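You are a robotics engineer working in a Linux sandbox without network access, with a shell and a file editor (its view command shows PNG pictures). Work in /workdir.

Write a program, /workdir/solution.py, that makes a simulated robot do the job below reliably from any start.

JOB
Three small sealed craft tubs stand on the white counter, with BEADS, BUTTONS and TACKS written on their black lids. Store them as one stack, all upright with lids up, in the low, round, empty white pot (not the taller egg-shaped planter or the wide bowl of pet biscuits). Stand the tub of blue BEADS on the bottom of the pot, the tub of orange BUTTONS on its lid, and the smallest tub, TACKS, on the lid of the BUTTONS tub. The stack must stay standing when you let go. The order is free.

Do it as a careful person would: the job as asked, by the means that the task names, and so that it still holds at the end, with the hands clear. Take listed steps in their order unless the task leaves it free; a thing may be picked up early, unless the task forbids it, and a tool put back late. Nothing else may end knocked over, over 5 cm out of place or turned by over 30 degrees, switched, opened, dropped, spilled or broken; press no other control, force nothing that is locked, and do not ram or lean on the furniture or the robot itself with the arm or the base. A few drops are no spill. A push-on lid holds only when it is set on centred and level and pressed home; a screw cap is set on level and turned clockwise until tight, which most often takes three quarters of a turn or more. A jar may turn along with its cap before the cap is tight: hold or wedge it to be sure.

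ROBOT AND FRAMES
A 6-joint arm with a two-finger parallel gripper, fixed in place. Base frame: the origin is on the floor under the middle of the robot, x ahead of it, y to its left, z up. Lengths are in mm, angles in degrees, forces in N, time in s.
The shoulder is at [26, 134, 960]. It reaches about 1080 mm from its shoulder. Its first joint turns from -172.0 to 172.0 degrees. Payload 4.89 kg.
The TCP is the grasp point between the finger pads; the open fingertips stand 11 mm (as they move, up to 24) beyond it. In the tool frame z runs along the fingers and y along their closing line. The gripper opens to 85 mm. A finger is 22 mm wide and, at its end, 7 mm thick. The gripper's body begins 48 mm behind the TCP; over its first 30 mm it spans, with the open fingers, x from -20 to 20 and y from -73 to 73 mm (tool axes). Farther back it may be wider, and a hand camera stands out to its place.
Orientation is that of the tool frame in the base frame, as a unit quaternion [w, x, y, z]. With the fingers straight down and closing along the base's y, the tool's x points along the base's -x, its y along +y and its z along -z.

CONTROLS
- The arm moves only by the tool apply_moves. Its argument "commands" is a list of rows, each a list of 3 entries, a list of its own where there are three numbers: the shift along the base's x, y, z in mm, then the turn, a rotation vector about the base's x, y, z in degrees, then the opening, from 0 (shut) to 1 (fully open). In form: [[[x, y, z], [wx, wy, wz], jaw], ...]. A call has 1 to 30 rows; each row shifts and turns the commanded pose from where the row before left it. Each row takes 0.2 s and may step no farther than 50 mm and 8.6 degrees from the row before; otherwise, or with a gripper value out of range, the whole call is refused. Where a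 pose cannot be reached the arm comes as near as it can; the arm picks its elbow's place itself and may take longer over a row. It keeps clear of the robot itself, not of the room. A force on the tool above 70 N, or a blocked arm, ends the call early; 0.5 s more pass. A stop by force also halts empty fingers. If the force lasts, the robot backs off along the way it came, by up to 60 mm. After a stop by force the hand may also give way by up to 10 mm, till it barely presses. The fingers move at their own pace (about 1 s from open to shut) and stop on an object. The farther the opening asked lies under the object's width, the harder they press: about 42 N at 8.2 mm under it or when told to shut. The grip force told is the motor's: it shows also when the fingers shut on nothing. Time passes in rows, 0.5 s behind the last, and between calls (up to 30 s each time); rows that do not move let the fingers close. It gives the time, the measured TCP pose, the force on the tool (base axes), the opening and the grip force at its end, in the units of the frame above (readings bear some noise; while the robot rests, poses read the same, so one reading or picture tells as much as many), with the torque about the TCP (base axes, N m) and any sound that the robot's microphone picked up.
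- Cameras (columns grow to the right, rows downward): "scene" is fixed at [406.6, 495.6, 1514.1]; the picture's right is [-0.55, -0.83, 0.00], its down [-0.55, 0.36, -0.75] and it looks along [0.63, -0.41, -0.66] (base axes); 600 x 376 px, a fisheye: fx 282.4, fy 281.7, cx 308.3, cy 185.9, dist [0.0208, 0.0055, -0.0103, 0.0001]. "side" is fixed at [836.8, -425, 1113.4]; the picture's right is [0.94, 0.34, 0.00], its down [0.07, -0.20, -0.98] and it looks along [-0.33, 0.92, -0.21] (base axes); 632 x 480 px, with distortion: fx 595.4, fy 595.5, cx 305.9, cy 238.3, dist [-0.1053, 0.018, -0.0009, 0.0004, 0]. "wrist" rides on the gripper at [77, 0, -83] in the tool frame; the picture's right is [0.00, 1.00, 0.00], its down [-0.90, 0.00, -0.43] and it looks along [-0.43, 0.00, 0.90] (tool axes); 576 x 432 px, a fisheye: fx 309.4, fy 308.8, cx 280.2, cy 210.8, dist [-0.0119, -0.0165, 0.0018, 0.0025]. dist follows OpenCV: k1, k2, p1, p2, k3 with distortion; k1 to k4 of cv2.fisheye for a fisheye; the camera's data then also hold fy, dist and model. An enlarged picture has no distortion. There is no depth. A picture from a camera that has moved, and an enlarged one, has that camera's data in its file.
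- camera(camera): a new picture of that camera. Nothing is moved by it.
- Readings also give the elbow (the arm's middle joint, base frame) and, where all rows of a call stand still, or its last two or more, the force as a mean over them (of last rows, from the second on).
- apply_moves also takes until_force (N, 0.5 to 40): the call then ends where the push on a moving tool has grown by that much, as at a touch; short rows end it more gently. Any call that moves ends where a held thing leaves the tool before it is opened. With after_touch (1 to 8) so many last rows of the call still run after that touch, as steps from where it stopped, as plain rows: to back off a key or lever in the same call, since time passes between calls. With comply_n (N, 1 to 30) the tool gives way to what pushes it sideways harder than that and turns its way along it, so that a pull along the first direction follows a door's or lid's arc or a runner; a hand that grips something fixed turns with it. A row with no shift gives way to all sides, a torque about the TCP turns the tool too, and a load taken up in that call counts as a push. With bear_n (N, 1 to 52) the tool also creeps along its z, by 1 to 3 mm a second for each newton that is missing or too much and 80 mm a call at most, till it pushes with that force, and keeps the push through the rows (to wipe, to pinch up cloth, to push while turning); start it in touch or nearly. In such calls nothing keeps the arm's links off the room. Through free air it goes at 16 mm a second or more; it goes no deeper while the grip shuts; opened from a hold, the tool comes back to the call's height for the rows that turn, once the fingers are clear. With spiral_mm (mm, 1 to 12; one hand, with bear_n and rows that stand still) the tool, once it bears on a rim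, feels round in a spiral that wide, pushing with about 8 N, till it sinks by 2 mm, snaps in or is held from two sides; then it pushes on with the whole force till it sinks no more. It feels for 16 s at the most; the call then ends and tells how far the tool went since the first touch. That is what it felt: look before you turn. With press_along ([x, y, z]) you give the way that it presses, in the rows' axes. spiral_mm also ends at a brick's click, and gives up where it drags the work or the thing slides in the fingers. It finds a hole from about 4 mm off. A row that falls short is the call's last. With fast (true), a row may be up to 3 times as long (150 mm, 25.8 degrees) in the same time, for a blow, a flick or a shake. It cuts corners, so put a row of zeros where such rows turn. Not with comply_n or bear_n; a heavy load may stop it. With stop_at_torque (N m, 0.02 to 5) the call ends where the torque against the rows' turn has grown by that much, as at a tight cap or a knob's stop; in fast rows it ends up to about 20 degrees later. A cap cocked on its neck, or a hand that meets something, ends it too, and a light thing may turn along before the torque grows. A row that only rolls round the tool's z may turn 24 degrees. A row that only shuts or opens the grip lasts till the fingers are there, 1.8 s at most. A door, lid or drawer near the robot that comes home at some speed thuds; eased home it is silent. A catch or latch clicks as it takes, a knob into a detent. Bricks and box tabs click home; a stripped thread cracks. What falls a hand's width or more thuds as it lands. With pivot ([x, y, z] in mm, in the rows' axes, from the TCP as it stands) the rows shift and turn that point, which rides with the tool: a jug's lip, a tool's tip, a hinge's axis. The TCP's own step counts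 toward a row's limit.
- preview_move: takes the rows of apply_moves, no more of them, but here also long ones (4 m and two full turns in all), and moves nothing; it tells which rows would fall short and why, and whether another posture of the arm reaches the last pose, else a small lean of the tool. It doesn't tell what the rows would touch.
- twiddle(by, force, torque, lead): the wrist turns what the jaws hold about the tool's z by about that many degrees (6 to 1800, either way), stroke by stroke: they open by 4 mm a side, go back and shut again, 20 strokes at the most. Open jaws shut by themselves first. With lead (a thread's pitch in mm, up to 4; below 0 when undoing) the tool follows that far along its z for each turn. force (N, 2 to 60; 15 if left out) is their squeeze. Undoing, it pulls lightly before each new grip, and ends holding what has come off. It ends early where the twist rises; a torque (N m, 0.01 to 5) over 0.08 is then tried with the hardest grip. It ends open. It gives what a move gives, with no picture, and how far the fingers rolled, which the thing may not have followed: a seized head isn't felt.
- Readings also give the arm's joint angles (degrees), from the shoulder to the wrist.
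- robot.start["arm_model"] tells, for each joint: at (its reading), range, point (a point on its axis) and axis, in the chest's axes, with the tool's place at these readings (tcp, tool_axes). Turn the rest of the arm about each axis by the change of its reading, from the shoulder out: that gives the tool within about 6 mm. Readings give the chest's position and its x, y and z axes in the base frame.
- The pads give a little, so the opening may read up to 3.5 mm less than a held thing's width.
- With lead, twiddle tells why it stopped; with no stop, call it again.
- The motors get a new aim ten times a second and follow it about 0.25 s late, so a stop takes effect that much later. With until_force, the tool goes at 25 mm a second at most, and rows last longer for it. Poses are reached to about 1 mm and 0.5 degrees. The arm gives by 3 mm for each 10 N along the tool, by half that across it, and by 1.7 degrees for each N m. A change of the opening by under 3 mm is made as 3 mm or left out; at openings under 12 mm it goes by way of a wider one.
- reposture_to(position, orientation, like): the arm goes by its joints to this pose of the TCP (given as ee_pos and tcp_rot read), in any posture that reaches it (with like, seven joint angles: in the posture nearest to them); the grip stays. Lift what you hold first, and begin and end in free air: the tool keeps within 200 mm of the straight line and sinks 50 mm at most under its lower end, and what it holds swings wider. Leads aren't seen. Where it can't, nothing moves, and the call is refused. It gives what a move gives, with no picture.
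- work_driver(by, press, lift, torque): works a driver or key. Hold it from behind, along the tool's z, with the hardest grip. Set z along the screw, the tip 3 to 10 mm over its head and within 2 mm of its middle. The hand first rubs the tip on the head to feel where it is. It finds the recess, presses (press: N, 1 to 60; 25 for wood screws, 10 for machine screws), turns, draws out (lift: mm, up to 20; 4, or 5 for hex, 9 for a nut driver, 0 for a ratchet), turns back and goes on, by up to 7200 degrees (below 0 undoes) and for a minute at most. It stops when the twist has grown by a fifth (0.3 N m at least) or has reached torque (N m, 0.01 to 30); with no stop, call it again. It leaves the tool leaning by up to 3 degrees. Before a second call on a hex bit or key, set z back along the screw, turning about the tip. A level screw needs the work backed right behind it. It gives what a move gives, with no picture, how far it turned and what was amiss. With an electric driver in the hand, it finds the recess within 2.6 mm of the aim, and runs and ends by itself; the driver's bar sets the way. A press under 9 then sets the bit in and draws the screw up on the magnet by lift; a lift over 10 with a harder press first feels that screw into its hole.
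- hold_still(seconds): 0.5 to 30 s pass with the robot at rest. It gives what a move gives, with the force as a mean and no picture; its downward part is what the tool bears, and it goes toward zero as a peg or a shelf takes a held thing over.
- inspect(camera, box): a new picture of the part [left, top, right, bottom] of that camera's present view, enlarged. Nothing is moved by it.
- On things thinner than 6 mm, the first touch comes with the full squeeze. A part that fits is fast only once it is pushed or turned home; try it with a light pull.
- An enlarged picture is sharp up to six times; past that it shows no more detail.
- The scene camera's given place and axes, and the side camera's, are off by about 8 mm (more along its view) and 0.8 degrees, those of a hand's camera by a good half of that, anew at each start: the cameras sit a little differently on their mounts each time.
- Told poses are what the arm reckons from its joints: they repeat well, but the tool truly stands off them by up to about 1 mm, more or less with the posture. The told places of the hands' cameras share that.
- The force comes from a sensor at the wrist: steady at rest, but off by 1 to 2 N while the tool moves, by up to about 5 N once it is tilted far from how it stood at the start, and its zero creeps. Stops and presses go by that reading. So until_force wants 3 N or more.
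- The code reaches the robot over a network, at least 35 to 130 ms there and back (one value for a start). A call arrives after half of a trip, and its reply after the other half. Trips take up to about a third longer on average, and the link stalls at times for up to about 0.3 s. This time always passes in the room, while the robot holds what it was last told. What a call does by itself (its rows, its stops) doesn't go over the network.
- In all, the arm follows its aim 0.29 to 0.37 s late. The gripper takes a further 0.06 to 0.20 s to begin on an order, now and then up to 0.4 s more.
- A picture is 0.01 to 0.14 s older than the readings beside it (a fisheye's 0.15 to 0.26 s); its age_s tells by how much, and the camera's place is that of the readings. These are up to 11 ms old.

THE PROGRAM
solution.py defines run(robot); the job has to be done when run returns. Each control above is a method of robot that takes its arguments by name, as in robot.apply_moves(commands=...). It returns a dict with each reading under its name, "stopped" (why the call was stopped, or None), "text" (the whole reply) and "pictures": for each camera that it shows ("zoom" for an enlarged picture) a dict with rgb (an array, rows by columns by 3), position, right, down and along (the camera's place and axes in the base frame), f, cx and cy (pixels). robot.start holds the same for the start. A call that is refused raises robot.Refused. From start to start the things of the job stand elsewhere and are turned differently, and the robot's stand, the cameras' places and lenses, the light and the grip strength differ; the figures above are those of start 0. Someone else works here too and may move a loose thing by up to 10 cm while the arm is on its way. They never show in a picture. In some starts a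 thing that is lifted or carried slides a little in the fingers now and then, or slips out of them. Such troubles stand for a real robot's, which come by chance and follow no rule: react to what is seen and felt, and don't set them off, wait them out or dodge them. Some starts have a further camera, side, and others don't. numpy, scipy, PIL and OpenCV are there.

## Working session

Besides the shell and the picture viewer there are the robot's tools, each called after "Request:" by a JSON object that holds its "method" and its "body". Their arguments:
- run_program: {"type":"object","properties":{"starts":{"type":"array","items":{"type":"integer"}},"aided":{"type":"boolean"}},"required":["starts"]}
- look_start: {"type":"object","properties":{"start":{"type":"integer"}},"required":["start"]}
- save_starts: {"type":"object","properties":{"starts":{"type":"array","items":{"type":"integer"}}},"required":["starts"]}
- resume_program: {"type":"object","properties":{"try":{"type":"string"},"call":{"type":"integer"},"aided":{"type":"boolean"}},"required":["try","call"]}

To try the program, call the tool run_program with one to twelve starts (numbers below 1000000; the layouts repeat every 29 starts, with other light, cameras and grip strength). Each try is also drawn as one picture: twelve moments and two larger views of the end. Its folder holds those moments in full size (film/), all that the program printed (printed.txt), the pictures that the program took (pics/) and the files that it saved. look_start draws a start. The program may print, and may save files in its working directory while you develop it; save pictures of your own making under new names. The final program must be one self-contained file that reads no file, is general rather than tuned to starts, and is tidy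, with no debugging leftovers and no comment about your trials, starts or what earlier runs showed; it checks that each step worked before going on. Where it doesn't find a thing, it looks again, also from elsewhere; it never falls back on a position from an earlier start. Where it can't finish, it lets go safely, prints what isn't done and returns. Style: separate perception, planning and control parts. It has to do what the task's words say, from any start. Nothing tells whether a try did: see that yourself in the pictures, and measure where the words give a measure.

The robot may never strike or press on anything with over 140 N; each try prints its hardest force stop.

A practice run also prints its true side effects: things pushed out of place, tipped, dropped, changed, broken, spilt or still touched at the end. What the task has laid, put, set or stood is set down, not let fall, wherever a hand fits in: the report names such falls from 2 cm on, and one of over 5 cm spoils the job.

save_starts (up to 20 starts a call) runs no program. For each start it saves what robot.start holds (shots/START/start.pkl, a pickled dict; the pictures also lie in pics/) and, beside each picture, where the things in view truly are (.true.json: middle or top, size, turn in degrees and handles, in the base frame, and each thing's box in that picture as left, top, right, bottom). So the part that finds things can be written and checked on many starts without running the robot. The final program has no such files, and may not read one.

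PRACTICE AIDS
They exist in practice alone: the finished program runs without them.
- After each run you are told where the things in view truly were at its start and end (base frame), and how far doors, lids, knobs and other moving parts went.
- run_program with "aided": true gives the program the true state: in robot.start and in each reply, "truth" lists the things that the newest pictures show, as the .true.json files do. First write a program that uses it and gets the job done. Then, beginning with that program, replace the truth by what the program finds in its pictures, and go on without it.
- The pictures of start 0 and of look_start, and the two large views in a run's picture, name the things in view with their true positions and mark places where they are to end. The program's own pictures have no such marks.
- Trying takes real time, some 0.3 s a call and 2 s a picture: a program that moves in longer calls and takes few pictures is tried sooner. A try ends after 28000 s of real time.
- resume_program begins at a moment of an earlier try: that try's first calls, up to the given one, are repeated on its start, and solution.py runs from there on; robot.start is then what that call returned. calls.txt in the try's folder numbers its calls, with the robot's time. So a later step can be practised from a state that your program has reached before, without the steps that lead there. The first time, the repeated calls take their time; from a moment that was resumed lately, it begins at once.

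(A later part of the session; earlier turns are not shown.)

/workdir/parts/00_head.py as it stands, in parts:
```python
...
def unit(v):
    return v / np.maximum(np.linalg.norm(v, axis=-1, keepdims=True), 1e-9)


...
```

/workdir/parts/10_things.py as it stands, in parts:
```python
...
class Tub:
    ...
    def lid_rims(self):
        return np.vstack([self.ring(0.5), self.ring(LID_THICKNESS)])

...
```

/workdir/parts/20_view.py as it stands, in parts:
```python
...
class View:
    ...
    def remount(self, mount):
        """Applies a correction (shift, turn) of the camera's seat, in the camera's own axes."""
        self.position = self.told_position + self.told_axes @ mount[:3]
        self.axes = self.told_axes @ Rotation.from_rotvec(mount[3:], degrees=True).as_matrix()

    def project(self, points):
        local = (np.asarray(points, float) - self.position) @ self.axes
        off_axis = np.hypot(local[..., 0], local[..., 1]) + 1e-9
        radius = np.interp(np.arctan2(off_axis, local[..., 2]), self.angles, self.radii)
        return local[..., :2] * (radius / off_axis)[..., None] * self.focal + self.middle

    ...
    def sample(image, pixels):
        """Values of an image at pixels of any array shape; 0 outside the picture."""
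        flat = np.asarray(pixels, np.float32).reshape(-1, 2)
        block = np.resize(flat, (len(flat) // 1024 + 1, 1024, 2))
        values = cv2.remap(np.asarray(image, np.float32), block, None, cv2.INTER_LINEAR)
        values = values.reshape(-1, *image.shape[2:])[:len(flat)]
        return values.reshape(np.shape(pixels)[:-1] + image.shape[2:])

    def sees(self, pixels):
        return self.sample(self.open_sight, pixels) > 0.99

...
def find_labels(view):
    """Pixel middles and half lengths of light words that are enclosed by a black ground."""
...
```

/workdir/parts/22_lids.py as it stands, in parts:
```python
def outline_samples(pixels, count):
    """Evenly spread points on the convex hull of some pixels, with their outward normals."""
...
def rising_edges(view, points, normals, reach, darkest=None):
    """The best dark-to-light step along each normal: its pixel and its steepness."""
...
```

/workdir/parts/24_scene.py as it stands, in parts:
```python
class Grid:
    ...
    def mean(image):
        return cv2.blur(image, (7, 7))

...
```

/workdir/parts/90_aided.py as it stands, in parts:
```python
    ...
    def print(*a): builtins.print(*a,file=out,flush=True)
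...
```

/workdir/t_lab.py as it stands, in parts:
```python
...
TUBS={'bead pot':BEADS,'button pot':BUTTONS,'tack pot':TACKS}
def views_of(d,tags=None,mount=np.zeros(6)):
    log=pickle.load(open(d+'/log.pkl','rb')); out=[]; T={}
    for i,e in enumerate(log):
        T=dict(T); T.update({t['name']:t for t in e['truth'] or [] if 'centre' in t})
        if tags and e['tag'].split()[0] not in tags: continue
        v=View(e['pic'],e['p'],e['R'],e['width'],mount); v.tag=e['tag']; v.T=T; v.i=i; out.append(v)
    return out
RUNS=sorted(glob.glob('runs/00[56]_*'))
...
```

View /workdir/pics/m.png

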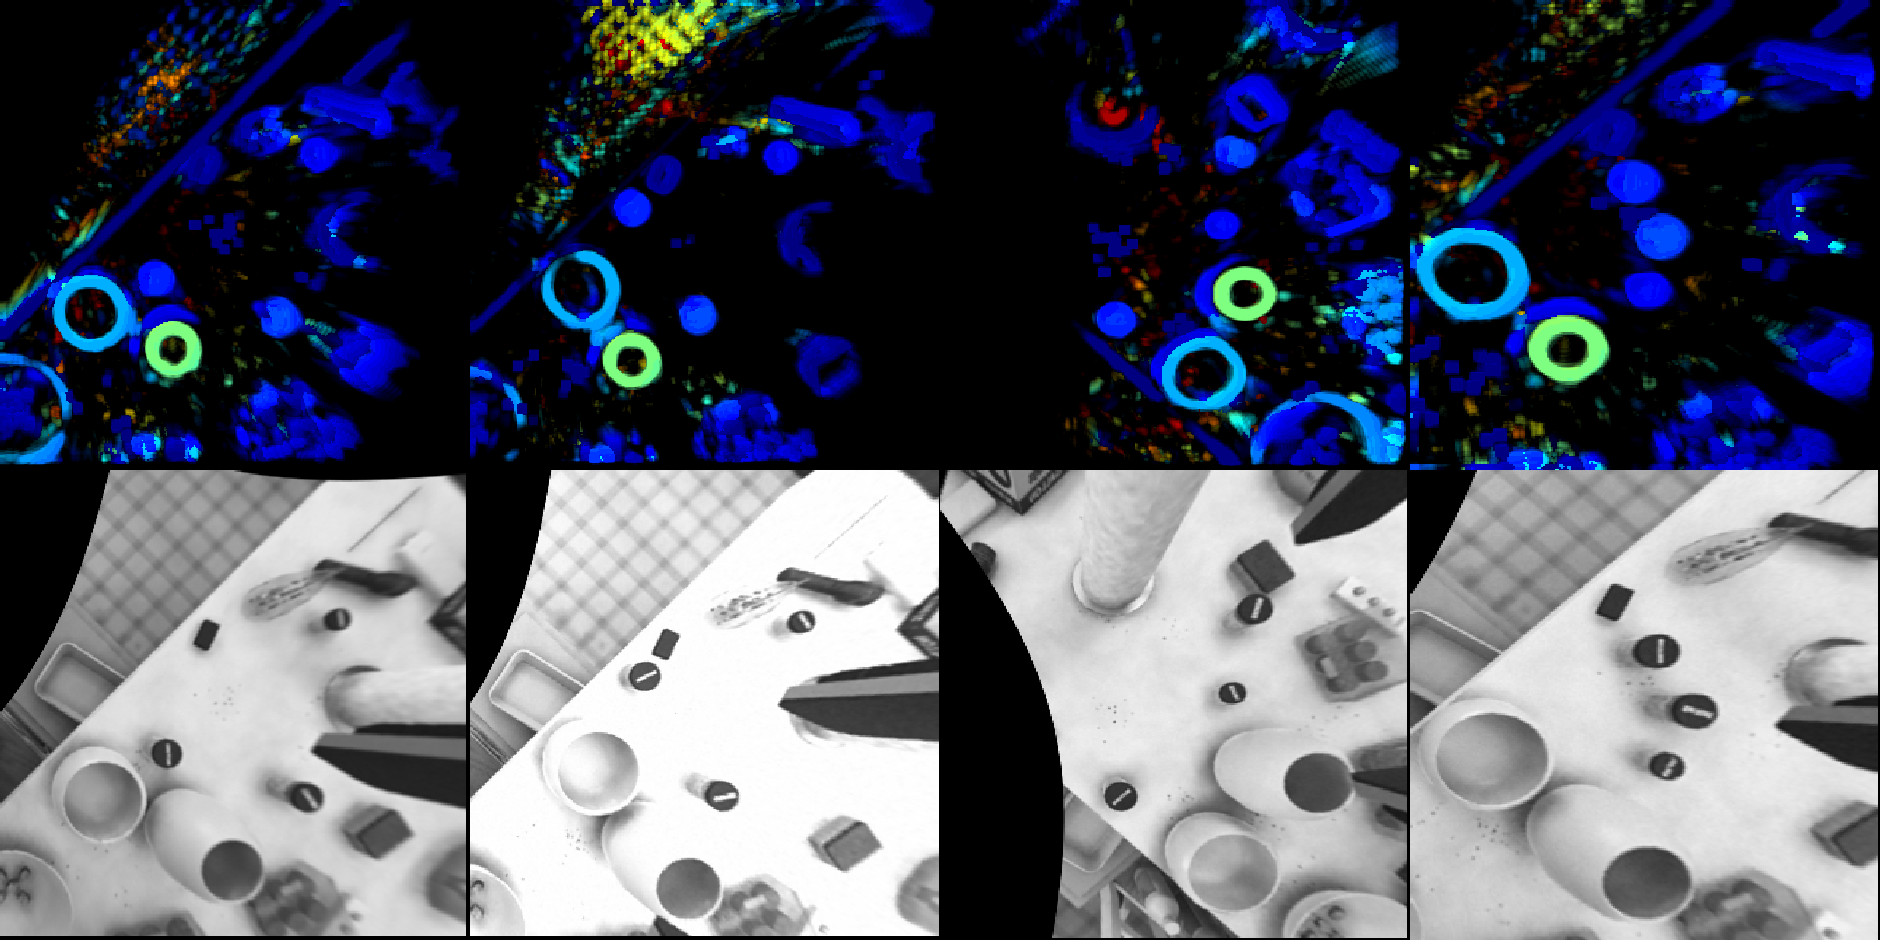

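```bash
cd /workdir
cat > t5.py <<'E'
from t_lab import *
import collections
R=collections.defaultdict(list); M={}
for d in RUNS:
    V=views_of(d); S=[v for v in V if v.tag in('first','survey')]
    # truth-anchored mount
    obs=[]
    for v in V:
        w=v.tag.split()
        if w[0] in('survey','hover','near','around','placed'):
            T=S[-1].T if w[0]=='survey' else v.T
            for n,k in TUBS.items():
                if n in T and (w[0]=='survey' or n in v.tag):
                    p=np.array(T[n]['centre'])+[0,0,k.height/2]; uv=v.project(p)
                    for l,_ in find_labels(v):
                        if np.linalg.norm(l-uv)<14*309/np.linalg.norm(p-v.position)+3: obs.append((v,p,l))
    def f(m):
        for v,_,_ in obs: v.remount(m)
        return np.ravel([(v.project(p)-l)*np.linalg.norm(p-v.position)/309 for v,p,l in obs])
    r=least_squares(f,np.zeros(6),loss='soft_l1',f_scale=.7); m=r.x; M[d]=m
    print(d,m[:3],np.round(m[3:],2).tolist(),np.round(np.median(np.abs(r.fun)),2))
    for v in V:
        v.remount(m); w=v.tag.split()
        if w[0] in('hover','near','around','survey'):
            T=S[-1].T if w[0]=='survey' else v.T
            for n,k in TUBS.items():
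                if n in T and (w[0]=='survey' or n in v.tag):
                    t=Tub(k,np.array(T[n]['centre'])+[0,0,k.height/2]); sc=309/np.linalg.norm(t.top-v.position)
                    pts,nr=outline_samples(v.project(t.lid_rims()),64); seen=v.sees(pts+3*nr)
                    if not seen.all(): continue
                    black=np.percentile(v.sample(v.grey,pts-3*sc*nr),40)
                    e,s=rising_edges(v,pts,nr,max(2,3*sc),1.35*black+10); res=((e-pts)*nr).sum(1)/sc
                    far=unit(v.project(t.top)-v.project(t.top-[0,0,10])); c=nr@far
                    for nm,mk in (('far',c>.7),('side',abs(c)<.4),('near',c<-.7)):
                        if (mk&(s>2)).sum()>3: R[w[0],n[:3],nm].append(np.median(res[mk&(s>2)]))
pickle.dump(M,open('mounts.pkl','wb'))
for t in('survey','hover','near','around'):
    print(t,' | '.join(n+' '+' '.join(f'{np.mean(R[t,n,s]):.2f}±{np.std(R[t,n,s]):.2f}' for s in('far','side','near')) for n in('bea','but','tac')))
E
python3 t5.py
```

```text
runs/005_start0 [1.3 2.3 0.8] [-0.46, 0.31, 0.78] 0.31
runs/005_start1 [0.8 1.9 0.3] [0.15, 0.26, 0.27] 0.4
runs/005_start2 [ 3.2  4.2 -4.7] [0.22, -0.06, -0.25] 0.33
runs/006_start10 [-3.2 -2.1 -1.8] [0.51, -0.05, -0.07] 0.37
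runs/006_start11 [ 0.2  0.3 -5.8] [-0.11, 0.15, -0.13] 0.39
runs/006_start14 [ 0.1  3.2 -1.3] [0.13, 0.12, -0.33] 0.31
runs/006_start18 [ 6.5  3.4 -5.1] [0.2, -0.09, 0.21] 0.69
runs/006_start19 [0.4 2.7 8.5] [0.36, -0.01, 0.36] 0.29
runs/006_start21 [-2.6  6.4  5.3] [0.19, 0.05, -0.03] 0.43
runs/006_start22 [0.1 5.  7. ] [-0.56, 0.0, -0.25] 0.36
runs/006_start3 [ 3.8 -3.3 -9.2] [-0.31, 0.39, 0.14] 0.33
runs/006_start5 [ 2.3 -6.7  0.9] [-0.64, 0.5, 0.46] 0.28
runs/006_start8 [-1.4 -5.9 -5.7] [0.08, 0.28, 0.51] 0.31
survey bea -1.42±0.48 -1.17±0.36 -0.59±0.97 | but -1.30±0.47 -0.99±0.27 -1.16±0.61 | tac -1.39±0.50 -1.10±0.36 -1.40±0.48
hover bea -0.61±0.40 -0.63±0.23 -1.47±0.43 | but -0.49±0.30 -0.63±0.36 -1.75±0.35 | tac -0.72±0.37 -0.50±0.41 -1.41±0.56
near bea -0.49±0.34 -0.69±0.13 -1.54±0.62 | but -0.33±0.32 -0.75±0.18 -1.84±0.41 | tac -0.57±0.40 -0.62±0.23 -1.64±0.68
around bea -0.36±0.28 -0.49±0.40 -2.10±0.45 | but -0.52±0.06 -0.58±0.07 -1.58±0.25 | tac -0.27±0.32 -0.66±0.37 -2.12±0.55
```

```bash
cd /workdir && ls && ls parts runs && wc -l parts/* && cat parts/00_head.py parts/10_things.py parts/20_view.py
```

```text
base.py
dev.py
ev.py
lay.py
ml.py
mont.py
mounts.pkl
ms.py
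parts
pics
runs
shots
solution.py
start0
summ.py
t2.py
t3.py
t4.py
t5.py
t_lab.py
parts:
00_head.py
10_things.py
20_view.py
22_lids.py
24_scene.py
30_plan.py
50_ctrl.py
90_aided.py

runs:
003_start11
004_start0
005_start0
005_start1
005_start2
006_start10
006_start11
006_start14
006_start18
006_start19
006_start21
006_start22
006_start3
006_start5
006_start8
   59 parts/00_head.py
   70 parts/10_things.py
  112 parts/20_view.py
  149 parts/22_lids.py
   74 parts/24_scene.py
  154 parts/30_plan.py
   79 parts/50_ctrl.py
  104 parts/90_aided.py
  801 total
"""Stack the BEADS, BUTTONS and TACKS tubs in the low white pot.

Lengths are in mm and angles in degrees, in the robot's base frame.  A hand pose is the array
[x, y, z, heading, tilt]: the fingers always close along a level line, the hand camera faces
`heading`, and the fingers point `tilt` degrees from straight down towards that heading.
"""
from dataclasses import dataclass, field

import cv2
import numpy as np
from scipy import ndimage
from scipy.optimize import least_squares
from scipy.spatial import cKDTree
from scipy.spatial.transform import Rotation

UP = np.array([0.0, 0.0, 1.0])
FULL_OPEN = 85.0


def unit(v):
    return v / np.maximum(np.linalg.norm(v, axis=-1, keepdims=True), 1e-9)


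def wrap(angle):
    return (angle + 180.0) % 360.0 - 180.0


def direction(heading):
    a = np.radians(heading)
    return np.stack([np.cos(a), np.sin(a), np.zeros_like(a)], -1)


def bearing(v):
    return np.degrees(np.arctan2(v[..., 1], v[..., 0]))


def tool_axes(pose):
    """Rotation matrices (columns: the tool's x, y, z) of one or many hand poses."""
    pose = np.asarray(pose, float)
    ahead, tilt = direction(pose[..., 3]), np.radians(pose[..., 4:5])
    z = ahead * np.sin(tilt) - UP * np.cos(tilt)
    y = np.cross(UP, ahead)
    return np.stack([np.cross(y, z), y, z], -1)


def shifted(pose, shift):
    return np.asarray(pose, float) + np.r_[shift, 0.0, 0.0]


def lathe(centre, profile, spacing=5.0):
    """Points on the surface made by turning a (radius, height) outline about the vertical."""
    rings = []
    for a, b in zip(profile[:-1], profile[1:]):
        steps = int(np.hypot(a[0] - b[0], a[1] - b[1]) / spacing) + 2
        for radius, height in np.linspace(a, b, steps):
            turns = np.linspace(0, 360, int(2 * np.pi * radius / spacing) + 1, endpoint=False)
            rings.append(radius * direction(turns) + height * UP)
    return np.vstack(rings) + centre


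# --------------------------------------------------------------------------------------------
# What the things look like
# --------------------------------------------------------------------------------------------

@dataclass(frozen=True)
class Kind:
    name: str
    radius: float
    height: float
    hue: float          # of the contents: +1 blue, -1 orange, 0 grey


BEADS = Kind("BEADS", 29.0, 60.0, 1.0)
BUTTONS = Kind("BUTTONS", 29.0, 50.0, -1.0)
TACKS = Kind("TACKS", 23.0, 40.0, 0.0)
STACK = (BEADS, BUTTONS, TACKS)
LID_THICKNESS = 10.0


@dataclass
class Tub:
    """A tub's place: the middle of its lid's face, and the way from its base to its lid."""
    kind: Kind
    top: np.ndarray
    axis: np.ndarray = field(default_factory=UP.copy)

    @property
    def middle(self):
        return self.top - self.axis * self.kind.height / 2

    @property
    def foot(self):
        return self.top - self.axis * self.kind.height

    def ring(self, depth, count=36, share=1.0):
        """Points round the tub, `depth` below its lid's face."""
        across = unit(np.cross(self.axis, UP if abs(self.axis[2]) < 0.7 else [1.0, 0, 0]))
        spokes = direction(np.arange(count) * 360.0 / count)[:, :2] @ \
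            np.array([across, np.cross(self.axis, across)])
        return self.top - depth * self.axis + share * self.kind.radius * spokes

    def lid_rims(self):
        return np.vstack([self.ring(0.5), self.ring(LID_THICKNESS)])

    def surface(self):
        depths = np.linspace(0, self.kind.height, 13)
        return np.vstack([self.ring(depth) for depth in depths] +
                         [self.ring(depth, 18, share) for depth in depths[[0, -1]]
                          for share in (0.25, 0.5, 0.75)])

    def moved(self, motion):
        """The tub after a shift and a turn (six numbers) about its lid's middle."""
        turn = Rotation.from_rotvec(motion[3:], degrees=True)
        return Tub(self.kind, self.top + motion[:3], turn.apply(self.axis))


@dataclass(frozen=True)
class Turned:
    """A round thing: its outline, and its rings (radius, height) that are darker inside."""
    outline: tuple
    rings: tuple


POT = Turned(((42, 0), (77, 22), (86, 46), (81, 82), (72, 92), (68, 92), (76, 80), (80, 46),
              (71, 24), (42, 5)), ((69.0, 92.0),))
PLANTER = Turned(((45, 0), (75, 25), (82, 73), (65, 135), (48, 150), (0, 150)), ((46.5, 150.0),))
TOWEL_ROLL = Turned(((78, 0), (78, 8), (62, 8), (62, 288), (14, 288), (14, 360)), ((20.0, 288.0),))
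POT_FLOOR = 5.0


# --------------------------------------------------------------------------------------------
# Perception
# --------------------------------------------------------------------------------------------

class View:
    """A picture of the hand camera, with the hand's state when it was taken."""

    def __init__(self, picture, tcp, axes, opening, mount=np.zeros(6)):
        self.rgb = np.asarray(picture["rgb"], np.float32)
        self.grey = self.rgb.mean(2)
        self.focal = np.array([picture["f"], picture.get("fy", picture["f"])])
        self.middle = np.array([picture["cx"], picture["cy"]])
        self.told_position = np.array(picture["position"], float)
        self.told_axes = np.array([picture["right"], picture["down"], picture["along"]], float).T
        self.tcp, self.tool, self.opening = tcp, axes, opening
        self.angles = np.linspace(0, 1.45, 400)
        self.radii = self._lens(picture)
        self.remount(mount)
        rows, columns = np.indices(self.grey.shape)
        self.pixels = np.dstack([columns, rows]).astype(float)
        self.open_sight = self._open_sight()

    def _lens(self, picture):
        """Distance from the picture's middle, in focal lengths, at each angle off the axis."""
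        k = picture.get("dist", np.zeros(4))
        if picture.get("model") == "fisheye":
            return self.angles * np.polyval([k[3], k[2], k[1], k[0], 1], self.angles ** 2)
        slope = np.tan(self.angles)
        return np.maximum.accumulate(slope * np.polyval([k[1], k[0], 1], slope ** 2))

    def _open_sight(self, margin=5.0):
        """Mask of the pixels that show neither the hand nor the lens's dark corners."""
        origin, rays = self.tool.T @ (self.position - self.tcp), self.rays(self.pixels) @ self.tool
        half, tip = self.opening / 2, fingertip_reach(self.opening)
        hidden = self.rays(self.pixels) @ self.axes[:, 2] < np.cos(np.radians(55))
        for x in (-12, 0, 12):
            run = (x - origin[0]) / np.minimum(rays[..., 0], -1e-6)
            y, z = np.abs(origin[1] + run * rays[..., 1]), origin[2] + run * rays[..., 2]
            hidden |= (z < tip + margin) & (y > half - margin) & (y < half + 14 + margin)
            hidden |= (z < tip - 38 + margin) & (y > half - margin - 0.9 * (tip - 38 - z))
            hidden |= z < -46 + margin
        return ~hidden

    def remount(self, mount):
        """Applies a correction (shift, turn) of the camera's seat, in the camera's own axes."""
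        self.position = self.told_position + self.told_axes @ mount[:3]
        self.axes = self.told_axes @ Rotation.from_rotvec(mount[3:], degrees=True).as_matrix()

    def project(self, points):
        local = (np.asarray(points, float) - self.position) @ self.axes
        off_axis = np.hypot(local[..., 0], local[..., 1]) + 1e-9
        radius = np.interp(np.arctan2(off_axis, local[..., 2]), self.angles, self.radii)
        return local[..., :2] * (radius / off_axis)[..., None] * self.focal + self.middle

    def rays(self, pixels):
        flat = (np.asarray(pixels, float) - self.middle) / self.focal
        radius = np.linalg.norm(flat, axis=-1, keepdims=True) + 1e-9
        angle = np.interp(radius, self.radii, self.angles)
        return np.concatenate([flat / radius * np.sin(angle), np.cos(angle)], -1) @ self.axes.T

    def on_level(self, pixels, height):
        rays = self.rays(pixels)
        return self.position + rays * (height - self.position[2]) / np.minimum(rays[..., 2:], -1e-3)

    @staticmethod
    def sample(image, pixels):
        """Values of an image at pixels of any array shape; 0 outside the picture."""
        flat = np.asarray(pixels, np.float32).reshape(-1, 2)
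        block = np.resize(flat, (len(flat) // 1024 + 1, 1024, 2))
        values = cv2.remap(np.asarray(image, np.float32), block, None, cv2.INTER_LINEAR)
        values = values.reshape(-1, *image.shape[2:])[:len(flat)]
        return values.reshape(np.shape(pixels)[:-1] + image.shape[2:])

    def sees(self, pixels):
        return self.sample(self.open_sight, pixels) > 0.99

    def white_level(self):
        return float(np.percentile(self.grey[self.open_sight], 90))


def find_labels(view):
    """Pixel middles and half lengths of light words that are enclosed by a black ground."""
    grey, white = cv2.GaussianBlur(view.grey, (0, 0), 0.6), view.white_level()
    found = []
    for level in (0.3, 0.4, 0.5, 0.62):
        _, islands, stats, _ = cv2.connectedComponentsWithStats(
            (grey > level * white).astype(np.uint8), connectivity=4)
        ink = (stats[:, cv2.CC_STAT_AREA] < 2500)[islands] & (islands > 0)
        words = cv2.morphologyEx(ink.astype(np.uint8), cv2.MORPH_CLOSE, np.ones((7, 7), np.uint8))
        words, _ = ndimage.label(words, np.ones((3, 3)))
        for index, box in enumerate(ndimage.find_objects(words), 1):
            box = tuple(slice(max(part.start - 4, 0), part.stop + 4) for part in box)
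            word = words[box] == index
            if word.sum() < 8 or not view.open_sight[box][word].all():
                continue
            distance = ndimage.distance_transform_edt(~word)
            ground = np.median(view.rgb[box][(distance > 1) & (distance <= 2.5)], 0)
            letters = view.rgb[box][word].mean(0)
            spread = np.sqrt(np.linalg.eigvalsh(np.cov(view.pixels[box][word].T) + 0.1 * np.eye(2)))
            if (ground.mean() < 0.42 * white and np.ptp(ground) < 0.1 * white
                    and np.ptp(letters) < 0.25 * letters.max() and spread[1] > 1.3 * spread[0]
                    and grey[box][word].max() > ground.mean() + 0.15 * white):
                weights = np.maximum(grey[box] - ground.mean(), 0) * (distance <= 1.5)
                middle = np.average(view.pixels[box].reshape(-1, 2), 0, weights.ravel())
                found.append((middle, np.sqrt(3) * spread[1]))
    kept = []
    for middle, length in sorted(found, key=lambda label: -label[1]):
        if all(np.linalg.norm(middle - other) > 1.2 * size for other, size in kept):
            kept.append((middle, length))
    return kept
```

```bash
cd /workdir && cat parts/22_lids.py parts/24_scene.py
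```

```text
def outline_samples(pixels, count):
    """Evenly spread points on the convex hull of some pixels, with their outward normals."""
    hull = cv2.convexHull(pixels.astype(np.float32))[:, 0].astype(float)
    sides = np.roll(hull, -1, 0) - hull
    run = np.r_[0, np.cumsum(np.linalg.norm(sides, axis=1))]
    marks = (np.arange(count) + 0.5) / count * run[-1]
    side = np.searchsorted(run, marks) - 1
    points = hull[side] + unit(sides[side]) * (marks - run[side])[:, None]
    normals = unit(sides[side] @ [[0, -1], [1, 0]])
    return points, normals * np.sign(((points - hull.mean(0)) * normals).sum(1))[:, None]


def rising_edges(view, points, normals, reach, darkest=None):
    """The best dark-to-light step along each normal: its pixel and its steepness."""
    steps = np.arange(-reach - 3, reach + 3.01, 0.5)
    levels = view.sample(view.grey, points[:, None] + steps[:, None] * normals[:, None])
    slopes = ndimage.gaussian_filter1d(levels, 1.6, axis=1, order=1)[:, 5:-5] * 2
    peaks = (slopes[:, 1:-1] >= slopes[:, :-2]) & (slopes[:, 1:-1] > slopes[:, 2:])
    if darkest is not None:
        peaks &= np.minimum(levels[:, 1:-11], levels[:, 3:-9]) < darkest
    best = np.where(peaks, slopes[:, 1:-1], 0).argmax(1)
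    rows = np.arange(len(points))
    before, at, after = (slopes[rows, best + k] for k in range(3))
    fine = np.clip(0.5 * (after - before) / np.maximum(2 * at - before - after, 1e-6), -1, 1)
    edges = points + (steps[best + 6] + 0.5 * fine)[:, None] * normals
    return edges, np.where(peaks[rows, best], at, 0)


def lid_shade(view, tub):
    """How light the lid's face is, as a share of the picture's white."""
    pixels = view.project(np.vstack([tub.ring(0, 24, 0.55), tub.ring(0, 24, 0.75)]))
    return np.median(view.sample(view.grey, pixels)) / view.white_level()


def fit_lid(views, tub, freedoms, reaches=(5.0, 2.5, 1.5)):
    """Fits a tub to the outline of its black lid.

    Each row of `freedoms` is a motion of about the size to be expected.  Returns the tub and the
    share of the outline in sight that bears it out.
    """
    freedoms = np.atleast_2d(freedoms)
    amounts = np.zeros(len(freedoms))
    for reach in reaches:
        now, evidence, in_sight = tub.moved(amounts @ freedoms), [], 0
        for view in views:
            scale = view.focal[0] / np.linalg.norm(now.top - view.position)
            points, normals = outline_samples(view.project(now.lid_rims()), 64)
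            seen = view.sees(points + 3 * normals)
            if seen.sum() < 16:
                continue
            black = min(np.percentile(view.sample(view.grey, points - 3 * scale * normals)[seen], 40),
                        0.4 * view.white_level())
            edges, slopes = rising_edges(view, points, normals, max(reach * scale, 2.0),
                                         1.35 * black + 10)
            good = seen & (slopes > 2.0)
            evidence.append((view, normals[good], (edges * normals).sum(1)[good],
                             max(0.5, 0.3 * scale)))
            in_sight += seen.sum()
        if sum(len(item[1]) for item in evidence) < 10:
            return tub, 0.0

        def misfits(values):
            rims = tub.moved(values @ freedoms).lid_rims()
            return np.concatenate([((view.project(rims) @ normals.T).max(0) - offsets) / noise
                                   for view, normals, offsets, noise in evidence])

        amounts = least_squares(lambda values: np.r_[misfits(values), values], amounts,
                                loss="cauchy" if reach < 4 else "soft_l1").x
    return tub.moved(amounts @ freedoms), float((np.abs(misfits(amounts)) < 2.2).sum() / in_sight)


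def shifts(level, height):
    """Freedoms of a tub that may be shifted but not turned."""
    return np.diag([level, level, height, 0, 0, 0])[:3]


def contents_hue(views, tub):
    """Blueness less redness of the tub's flank, against the picture's own white."""
    hues = []
    for view in views:
        points = np.vstack([tub.ring(tub.kind.height * share, 24, 0.9) for share in (0.6, 0.75)])
        pixels = view.project(points)
        lid = cv2.convexHull(view.project(tub.lid_rims()).astype(np.float32))
        clear = [cv2.pointPolygonTest(lid, (float(u), float(v)), True) < -2 for u, v in pixels]
        colours = view.sample(view.rgb, pixels[clear & view.sees(pixels)])
        light = view.open_sight & (view.grey > 0.6 * view.white_level()) & (view.grey < 245) & \
            (np.ptp(view.rgb, axis=2) < 0.15 * view.grey)
        if len(colours) and light.any():
            colours = colours / np.median(view.rgb[light], 0)
            hues.extend((colours[:, 2] - colours[:, 0]) / colours.mean(1))
    return float(np.mean(hues)) if len(hues) > 3 else None


def meeting_point(origins, rays):
    across = np.eye(3) - rays[:, :, None] * rays[:, None, :]
    return np.linalg.solve(across.sum(0) + 1e-9 * np.eye(3), np.einsum("nij,nj->i", across, origins))


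def label_tracks(views, tolerance):
    """Groups the labels of several views into points in space: (point, [(view, pixel), ...])."""
    marks = [(number, pixel, length) for number, view in enumerate(views)
             for pixel, length in find_labels(view)]
    if len(marks) < 3:
        return []
    numbers = np.array([mark[0] for mark in marks])
    lengths = np.array([mark[2] / views[mark[0]].focal[0] for mark in marks])
    origins = np.array([views[number].position for number in numbers])
    rays = np.array([views[number].rays(pixel) for number, pixel, _ in marks])

    def backers(point):
        ranges = ((point - origins) * rays).sum(1)
        misses = np.linalg.norm(origins + ranges[:, None] * rays - point, axis=1)
        fits = np.flatnonzero((misses < tolerance) & (ranges * lengths > 6) & (ranges * lengths < 32))
        fits = fits[np.argsort(misses[fits])]
        return fits[np.unique(numbers[fits], return_index=True)[1]]

    groups = [backers(meeting_point(origins[[a, b]], rays[[a, b]]))
              for a in range(len(marks)) for b in range(a)
              if numbers[a] != numbers[b] and rays[a] @ rays[b] < 0.99]
    tracks, taken = [], set()
    for group in sorted(groups, key=len, reverse=True):
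        if len(group) >= 3 and not taken & set(group):
            group = [k for k in backers(meeting_point(origins[group], rays[group])) if k not in taken]
            if len(group) >= 3:
                taken |= set(group)
                tracks.append((meeting_point(origins[group], rays[group]),
                               [(views[numbers[k]], marks[k][1]) for k in group]))
    return tracks


def calibrate_mount(views, tracks):
    """The correction of the camera's seat under which all sightings of the labels agree."""
    expected = np.array([3.0, 3.0, 4.0, 0.4, 0.4, 0.4])

    def misfits(values):
        for view in views:
            view.remount(values[:6] * expected)
        errors = [(view.project(point) - pixel) / 0.35
                  for point, (_, sightings) in zip(values[6:].reshape(-1, 3), tracks)
                  for view, pixel in sightings]
        return np.r_[np.ravel(errors), values[:6]]

    values = np.r_[np.zeros(6), np.ravel([point for point, _ in tracks])]
    values = least_squares(misfits, values, loss="soft_l1").x
    values = least_squares(misfits, values, loss="cauchy", f_scale=2.0).x
    misfits(values)
    return values[:6] * expected


class Grid:
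    """Square cells over a level region."""

    def __init__(self, low, high, cell):
        self.cell = cell
        self.xy = np.dstack(np.meshgrid(*(np.arange(a, b, cell) for a, b in zip(low[:2], high[:2]))))

    def at(self, height):
        return np.dstack([self.xy, np.full(self.xy.shape[:2], float(height))])

    def warp(self, view, height, image=None):
        """The view laid on the level at `height`, and the mask of the cells it shows."""
        coarse = view.project(self.at(height)[::4, ::4]).astype(np.float32)
        rows, columns = np.indices(self.xy.shape[:2], np.float32) / 4
        pixels = cv2.remap(coarse, columns, rows, cv2.INTER_LINEAR, borderValue=(-1e4, -1e4))
        laid = cv2.remap(view.grey if image is None else image, pixels, None, cv2.INTER_LINEAR)
        seen = cv2.remap(view.open_sight.astype(np.uint8), pixels, None, cv2.INTER_NEAREST)
        return laid, seen


def ring_votes(views, grid, radius, height):
    """For each cell, how well the views show a ring round it that is darker inside."""
    span = int((radius + 8) / grid.cell)
    spokes = np.dstack(np.meshgrid(*[np.arange(-span, span + 1)] * 2)) * grid.cell
    band = np.exp(-0.5 * ((np.linalg.norm(spokes, axis=2) - radius) / 1.5) ** 2)
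    band = (band / band.sum()).astype(np.float32)
    outward = (unit(spokes) * band[..., None]).astype(np.float32)
    votes, weights = 0.0, 0.0
    for view in views:
        laid, seen = grid.warp(view, height)
        seen = cv2.erode(seen, np.ones((5, 5), np.uint8)).astype(np.float32)
        slope = np.dstack(np.gradient(cv2.GaussianBlur(laid, (0, 0), 0.8), grid.cell)[::-1])
        slope *= (seen / (np.linalg.norm(slope, axis=2) + 2.0))[..., None]
        votes = votes + sum(cv2.filter2D(slope[..., k], -1, outward[..., k]) for k in (0, 1))
        weights = weights + cv2.filter2D(seen, -1, band)
    return votes / np.maximum(weights, min(2.5, 0.6 * len(views)))


def find_turned(views, thing, low, high, counter):
    """Where a round thing most likely stands in a region, and the vote for that place."""
    widest = max(radius for radius, _ in thing.rings) + 10
    grid = Grid(low - widest, high + widest, 2.0)
    votes = np.mean([ring_votes(views, grid, radius, counter + height)
                     for radius, height in thing.rings], 0)
    best = np.unravel_index(votes.argmax(), votes.shape)
    return np.r_[grid.xy[best], counter], float(votes[best])


def raised_points(views, low, high, counter):
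    """Points above the counter at which the views agree on a pattern (a plane sweep)."""
    grid = Grid(low, high, 3.0)
    heights = counter + np.arange(-12, 380, 6.0)
    images = [cv2.GaussianBlur(view.grey, (0, 0), 0.8) for view in views]

    def mean(image):
        return cv2.blur(image, (7, 7))

    scores = []
    for height in heights:
        total, own, count = 0.0, 0.0, 0.0
        for view, image in zip(views, images):
            laid, seen = grid.warp(view, height, image)
            steep = np.linalg.norm(grid.xy - view.position[:2], axis=2) < \
                1.7 * (view.position[2] - height)
            seen = cv2.erode(seen, np.ones((9, 9), np.uint8)) * steep.astype(np.float32)
            detail = laid - cv2.GaussianBlur(laid, (0, 0), 2.0)
            detail *= seen / np.sqrt(mean(detail * detail) + 6.0)
            total, own, count = total + detail, own + detail * detail, count + seen
        agreement = mean(total * total - own) / np.maximum(mean(count * (count - 1)), 16)
        scores.append(agreement)
    scores = np.array(scores)
    return grid, heights, scores
```

```bash
cd /workdir && cat parts/30_plan.py parts/50_ctrl.py
```

```text
# --------------------------------------------------------------------------------------------
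# Planning
# --------------------------------------------------------------------------------------------

def ball_row(a, b, radius, count):
    return np.c_[np.linspace(a, b, count), np.full(count, float(radius))]


def fingertip_reach(opening):
    """How far the fingertips stand beyond the TCP."""
    return float(np.interp(opening, [0, 30, 44, 55, 70, 85], [24, 23.5, 22, 20, 16, 11]))


def hand_balls(opening):
    """The hand as balls (x, y, z, radius) in the tool frame."""
    half, tip = opening / 2, fingertip_reach(opening)
    rows = [ball_row([0, 0, -122], [0, 0, -245], 43, 6),            # coupling and last joint
            ball_row([0, -18, -72], [0, 18, -72], 25, 3),           # palm
            ball_row([45, 0, -122], [68, 0, -110], 12, 3),          # camera bracket
            ball_row([79, -5, -101], [79, 5, -101], 20, 2),         # camera
            ball_row([-45, 0, -97], [-45, 0, -112], 18, 2)]         # plug box
    for side in (-1, 1):
        for x in (-5, 5):
            rows.append(ball_row([x, side * (half + 5), tip - 6],
                                 [x, side * (half + 7), tip - 42], 7, 6))
        for x in (-9, 0, 9):
            rows.append(ball_row([x, side * (half + 16), tip - 50],
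                                 [x, side * (half + 26), tip - 52], 7, 2))
            rows.append(ball_row([x, side * (half + 27), tip - 60],
                                 [x, side * 62, tip - 102], 7, 6))
    return np.vstack(rows)


class Kinematics:
    """Closed-form reach and link places of the arm, sized from its model."""

    def __init__(self, start):
        model = start["arm_model"]
        points = np.array(model["point"]) + start["chest position"]
        tcp = np.array(model["tcp"]) + start["chest position"]
        side, along_tool = np.array(model["axis"][1]), np.array(model["axis"][6])

        def span(a, b):
            return np.linalg.norm((b - a) - ((b - a) @ side) * side)

        self.base = points[0]
        self.upper_arm, self.forearm = span(points[1], points[3]), span(points[3], points[4])
        self.offset = (points[5] - points[0]) @ side
        self.tool_length = (tcp - points[5]) @ along_tool
        self.wrist_link = np.linalg.norm(tcp - self.tool_length * along_tool - points[5])

    def azimuth(self, point):
        return bearing(np.asarray(point)[..., :2] - self.base[:2])

    def joints(self, poses):
        """Places of the wrist's three joints and the elbow, and the reach that is to spare."""
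        axes = tool_axes(poses)
        third = poses[..., :3] - self.tool_length * axes[..., 2]
        radius = np.linalg.norm((third - self.base)[..., :2], axis=-1)
        swing = self.azimuth(third) - np.degrees(np.arcsin(np.clip(self.offset / radius, -1, 1)))
        side = np.cross(UP, direction(swing))
        back = unit(np.cross(side, axes[..., 2]))
        second = third + self.wrist_link * back
        first = second - self.offset * side
        out = first - self.base
        length = np.linalg.norm(out, axis=-1, keepdims=True)
        along = (self.upper_arm ** 2 - self.forearm ** 2 + length ** 2) / (2 * length)
        rise = np.sqrt(np.maximum(self.upper_arm ** 2 - along ** 2, 0))
        elbow = self.base + along * unit(out) + rise * np.cross(unit(out), side)
        spare = self.upper_arm + self.forearm - 5 - length[..., 0]
        roll = np.degrees(np.arctan2((axes[..., 0] * side).sum(-1), (axes[..., 0] * back).sum(-1)))
        spare = np.where(np.abs(roll) < 160, spare, -1e3)
        return third, second, first, elbow, spare

    def reachable(self, poses):
        return self.joints(np.asarray(poses, float))[-1] >= 0

    def drawn_in(self, poses):
        """The poses, each moved towards the robot as far as it takes to be in reach."""
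        poses = np.array(poses, float)
        for _ in range(8):
            lack = np.clip(-self.joints(poses)[-1], 0, 100)
            lack = np.where(lack > 0, lack + 0.5, 0)
            poses[..., :3] -= lack[..., None] * direction(self.azimuth(poses))
        return poses

    def arm_balls(self, poses):
        third, second, first, elbow, _ = self.joints(poses)
        beyond = first + 0.12 * (first - second)
        links = [(third, second, 4), (second, beyond, 6), (first, elbow, 12)]
        centres = np.concatenate([np.linspace(a, b, n, axis=-2) for a, b, n in links], -2)
        return centres, np.full(centres.shape[-2], 50.0)


class Space:
    """Distances between the robot and a cloud of obstacle points over the counter."""

    def __init__(self, kinematics, points, counter):
        self.kinematics, self.counter = kinematics, counter
        self.tree = cKDTree(points)

    def clearance(self, poses, opening, load=None):
        """Least gap at each pose; `load` holds the balls of a carried thing."""
        poses = np.atleast_2d(np.asarray(poses, float))
        balls = hand_balls(opening)
        hand_count = len(balls)
        if load is not None:
            balls = np.vstack([balls, load])
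        hand = np.einsum("nij,mj->nmi", tool_axes(poses), balls[:, :3]) + poses[:, None, :3]
        arm, arm_radii = self.kinematics.arm_balls(poses)
        gaps = self.tree.query(np.concatenate([hand, arm], 1), distance_upper_bound=110)[0]
        gaps = np.minimum(gaps, 110) - np.r_[balls[:, 3], arm_radii]
        over_counter = hand[:, :hand_count, 2] - balls[:hand_count, 3] - self.counter
        return np.minimum(gaps.min(1), 3 * over_counter.min(1))


def between(a, b, step=12.0):
    """Poses from a to b, about `step` mm of hand travel apart."""
    length = max(np.linalg.norm(b[:3] - a[:3]), 2.5 * np.abs(b[3:] - a[3:]).max())
    return np.linspace(a, b, int(length / step) + 2)


def raised(kinematics, pose, height):
    """The way up from a pose to a height, bending towards the robot where reach ends."""
    top = shifted(pose, [0, 0, max(height - pose[2], 0)])
    return kinematics.drawn_in(between(pose, top))


def plan_route(space, start, goal, opening, load=None, margin=25.0):
    """The lowest up-across-down way that keeps the margin, else the one with most room."""
    kinematics = space.kinematics
    needed = min(margin, space.clearance([start, goal], opening, load).min() - 1)
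    best, best_gap = None, -np.inf
    for height in [None, *np.arange(max(start[2], goal[2]), space.counter + 480, 25)]:
        if height is None:
            way = kinematics.drawn_in(between(start, goal))
            across = way[1:-1] if len(way) > 2 else way
        else:
            up, down = raised(kinematics, start, height), raised(kinematics, goal, height)
            across = kinematics.drawn_in(between(up[-1], down[-1]))
            way = np.vstack([up, across, down[::-1]])
        if not kinematics.reachable(way[1:]).all():
            continue
        gap = min(space.clearance(way, opening, load).min() - needed,
                  space.clearance(across, opening, load).min() - margin)
        if gap >= 0:
            return way
        if gap > best_gap + 1:
            best, best_gap = way, gap
    if best is None or space.clearance(best, opening, load).min() < min(needed, 2):
        return None
    return best


# --------------------------------------------------------------------------------------------
# Control
# --------------------------------------------------------------------------------------------

class Trouble(Exception):
    """A step did not go as planned."""


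class Arm:
    """Moves, grips and takes pictures; keeps the latest readings."""

    def __init__(self, robot):
        self.robot, self.state = robot, robot.start
        self.kinematics = Kinematics(robot.start)
        self.asked_opening = FULL_OPEN

    @property
    def position(self):
        return np.array(self.state["ee_pos"], float)

    @property
    def axes(self):
        w, x, y, z = self.state["tcp_rot"]
        return Rotation.from_quat([x, y, z, w]).as_matrix()

    @property
    def pose(self):
        axes, azimuth = self.axes, self.kinematics.azimuth(self.position)
        heading = azimuth + wrap(bearing(axes[:, 1]) - 90 - azimuth)
        tilt = np.degrees(np.arctan2(axes[:, 2] @ direction(heading), -axes[2, 2]))
        return np.r_[self.position, heading, tilt]

    @property
    def opening(self):
        return self.state["width"]

    def _row(self, shift=(0, 0, 0), turn=(0, 0, 0)):
        return [[float(v) for v in shift], [float(v) for v in turn],
                float(np.clip(self.asked_opening / FULL_OPEN, 0, 1))]

    def _send(self, rows, **options):
        for first in range(0, len(rows), 30):
            self.state = self.robot.apply_moves(commands=rows[first:first + 30], **options)
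            if self.state["stopped"]:
                return self.state["stopped"]
        return None

    def follow(self, way, step=30.0, **options):
        """Runs along the poses, easing in and out.  Returns why it stopped early, or None."""
        way = np.vstack([self.pose, way])
        legs = np.diff(way, axis=0)
        lengths = np.maximum(np.linalg.norm(legs[:, :3], axis=1) / step,
                             np.linalg.norm(legs[:, 3:], axis=1) / 7.0)
        run = np.r_[0, np.cumsum(lengths + 1e-6)]
        count = int(np.ceil(run[-1]))
        shares = np.r_[0.4, np.ones(count - 1), 0.6] if count > 1 else np.ones(1)
        marks = np.cumsum(shares) / shares.sum() * run[-1]
        poses = np.stack([np.interp(marks, run, way[:, k]) for k in range(5)], 1)
        rows, position, axes = [], self.position, self.axes
        for pose, next_axes in zip(poses, tool_axes(poses)):
            turn = Rotation.from_matrix(next_axes @ axes.T).as_rotvec(degrees=True)
            parts = int(np.linalg.norm(turn) / 8.5) + 1
            rows += [self._row((pose[:3] - position) / parts, turn / parts)] * parts
            position, axes = pose[:3], next_axes
        return self._send(rows, **options)

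    def set_opening(self, opening):
        self.asked_opening = opening
        self._send([self._row()])
        self._send([self._row()])

    def rest(self):
        self.state = self.robot.hold_still(seconds=0.5)

    def picture(self):
        self.rest()
        return self.robot.camera(camera="wrist")
```

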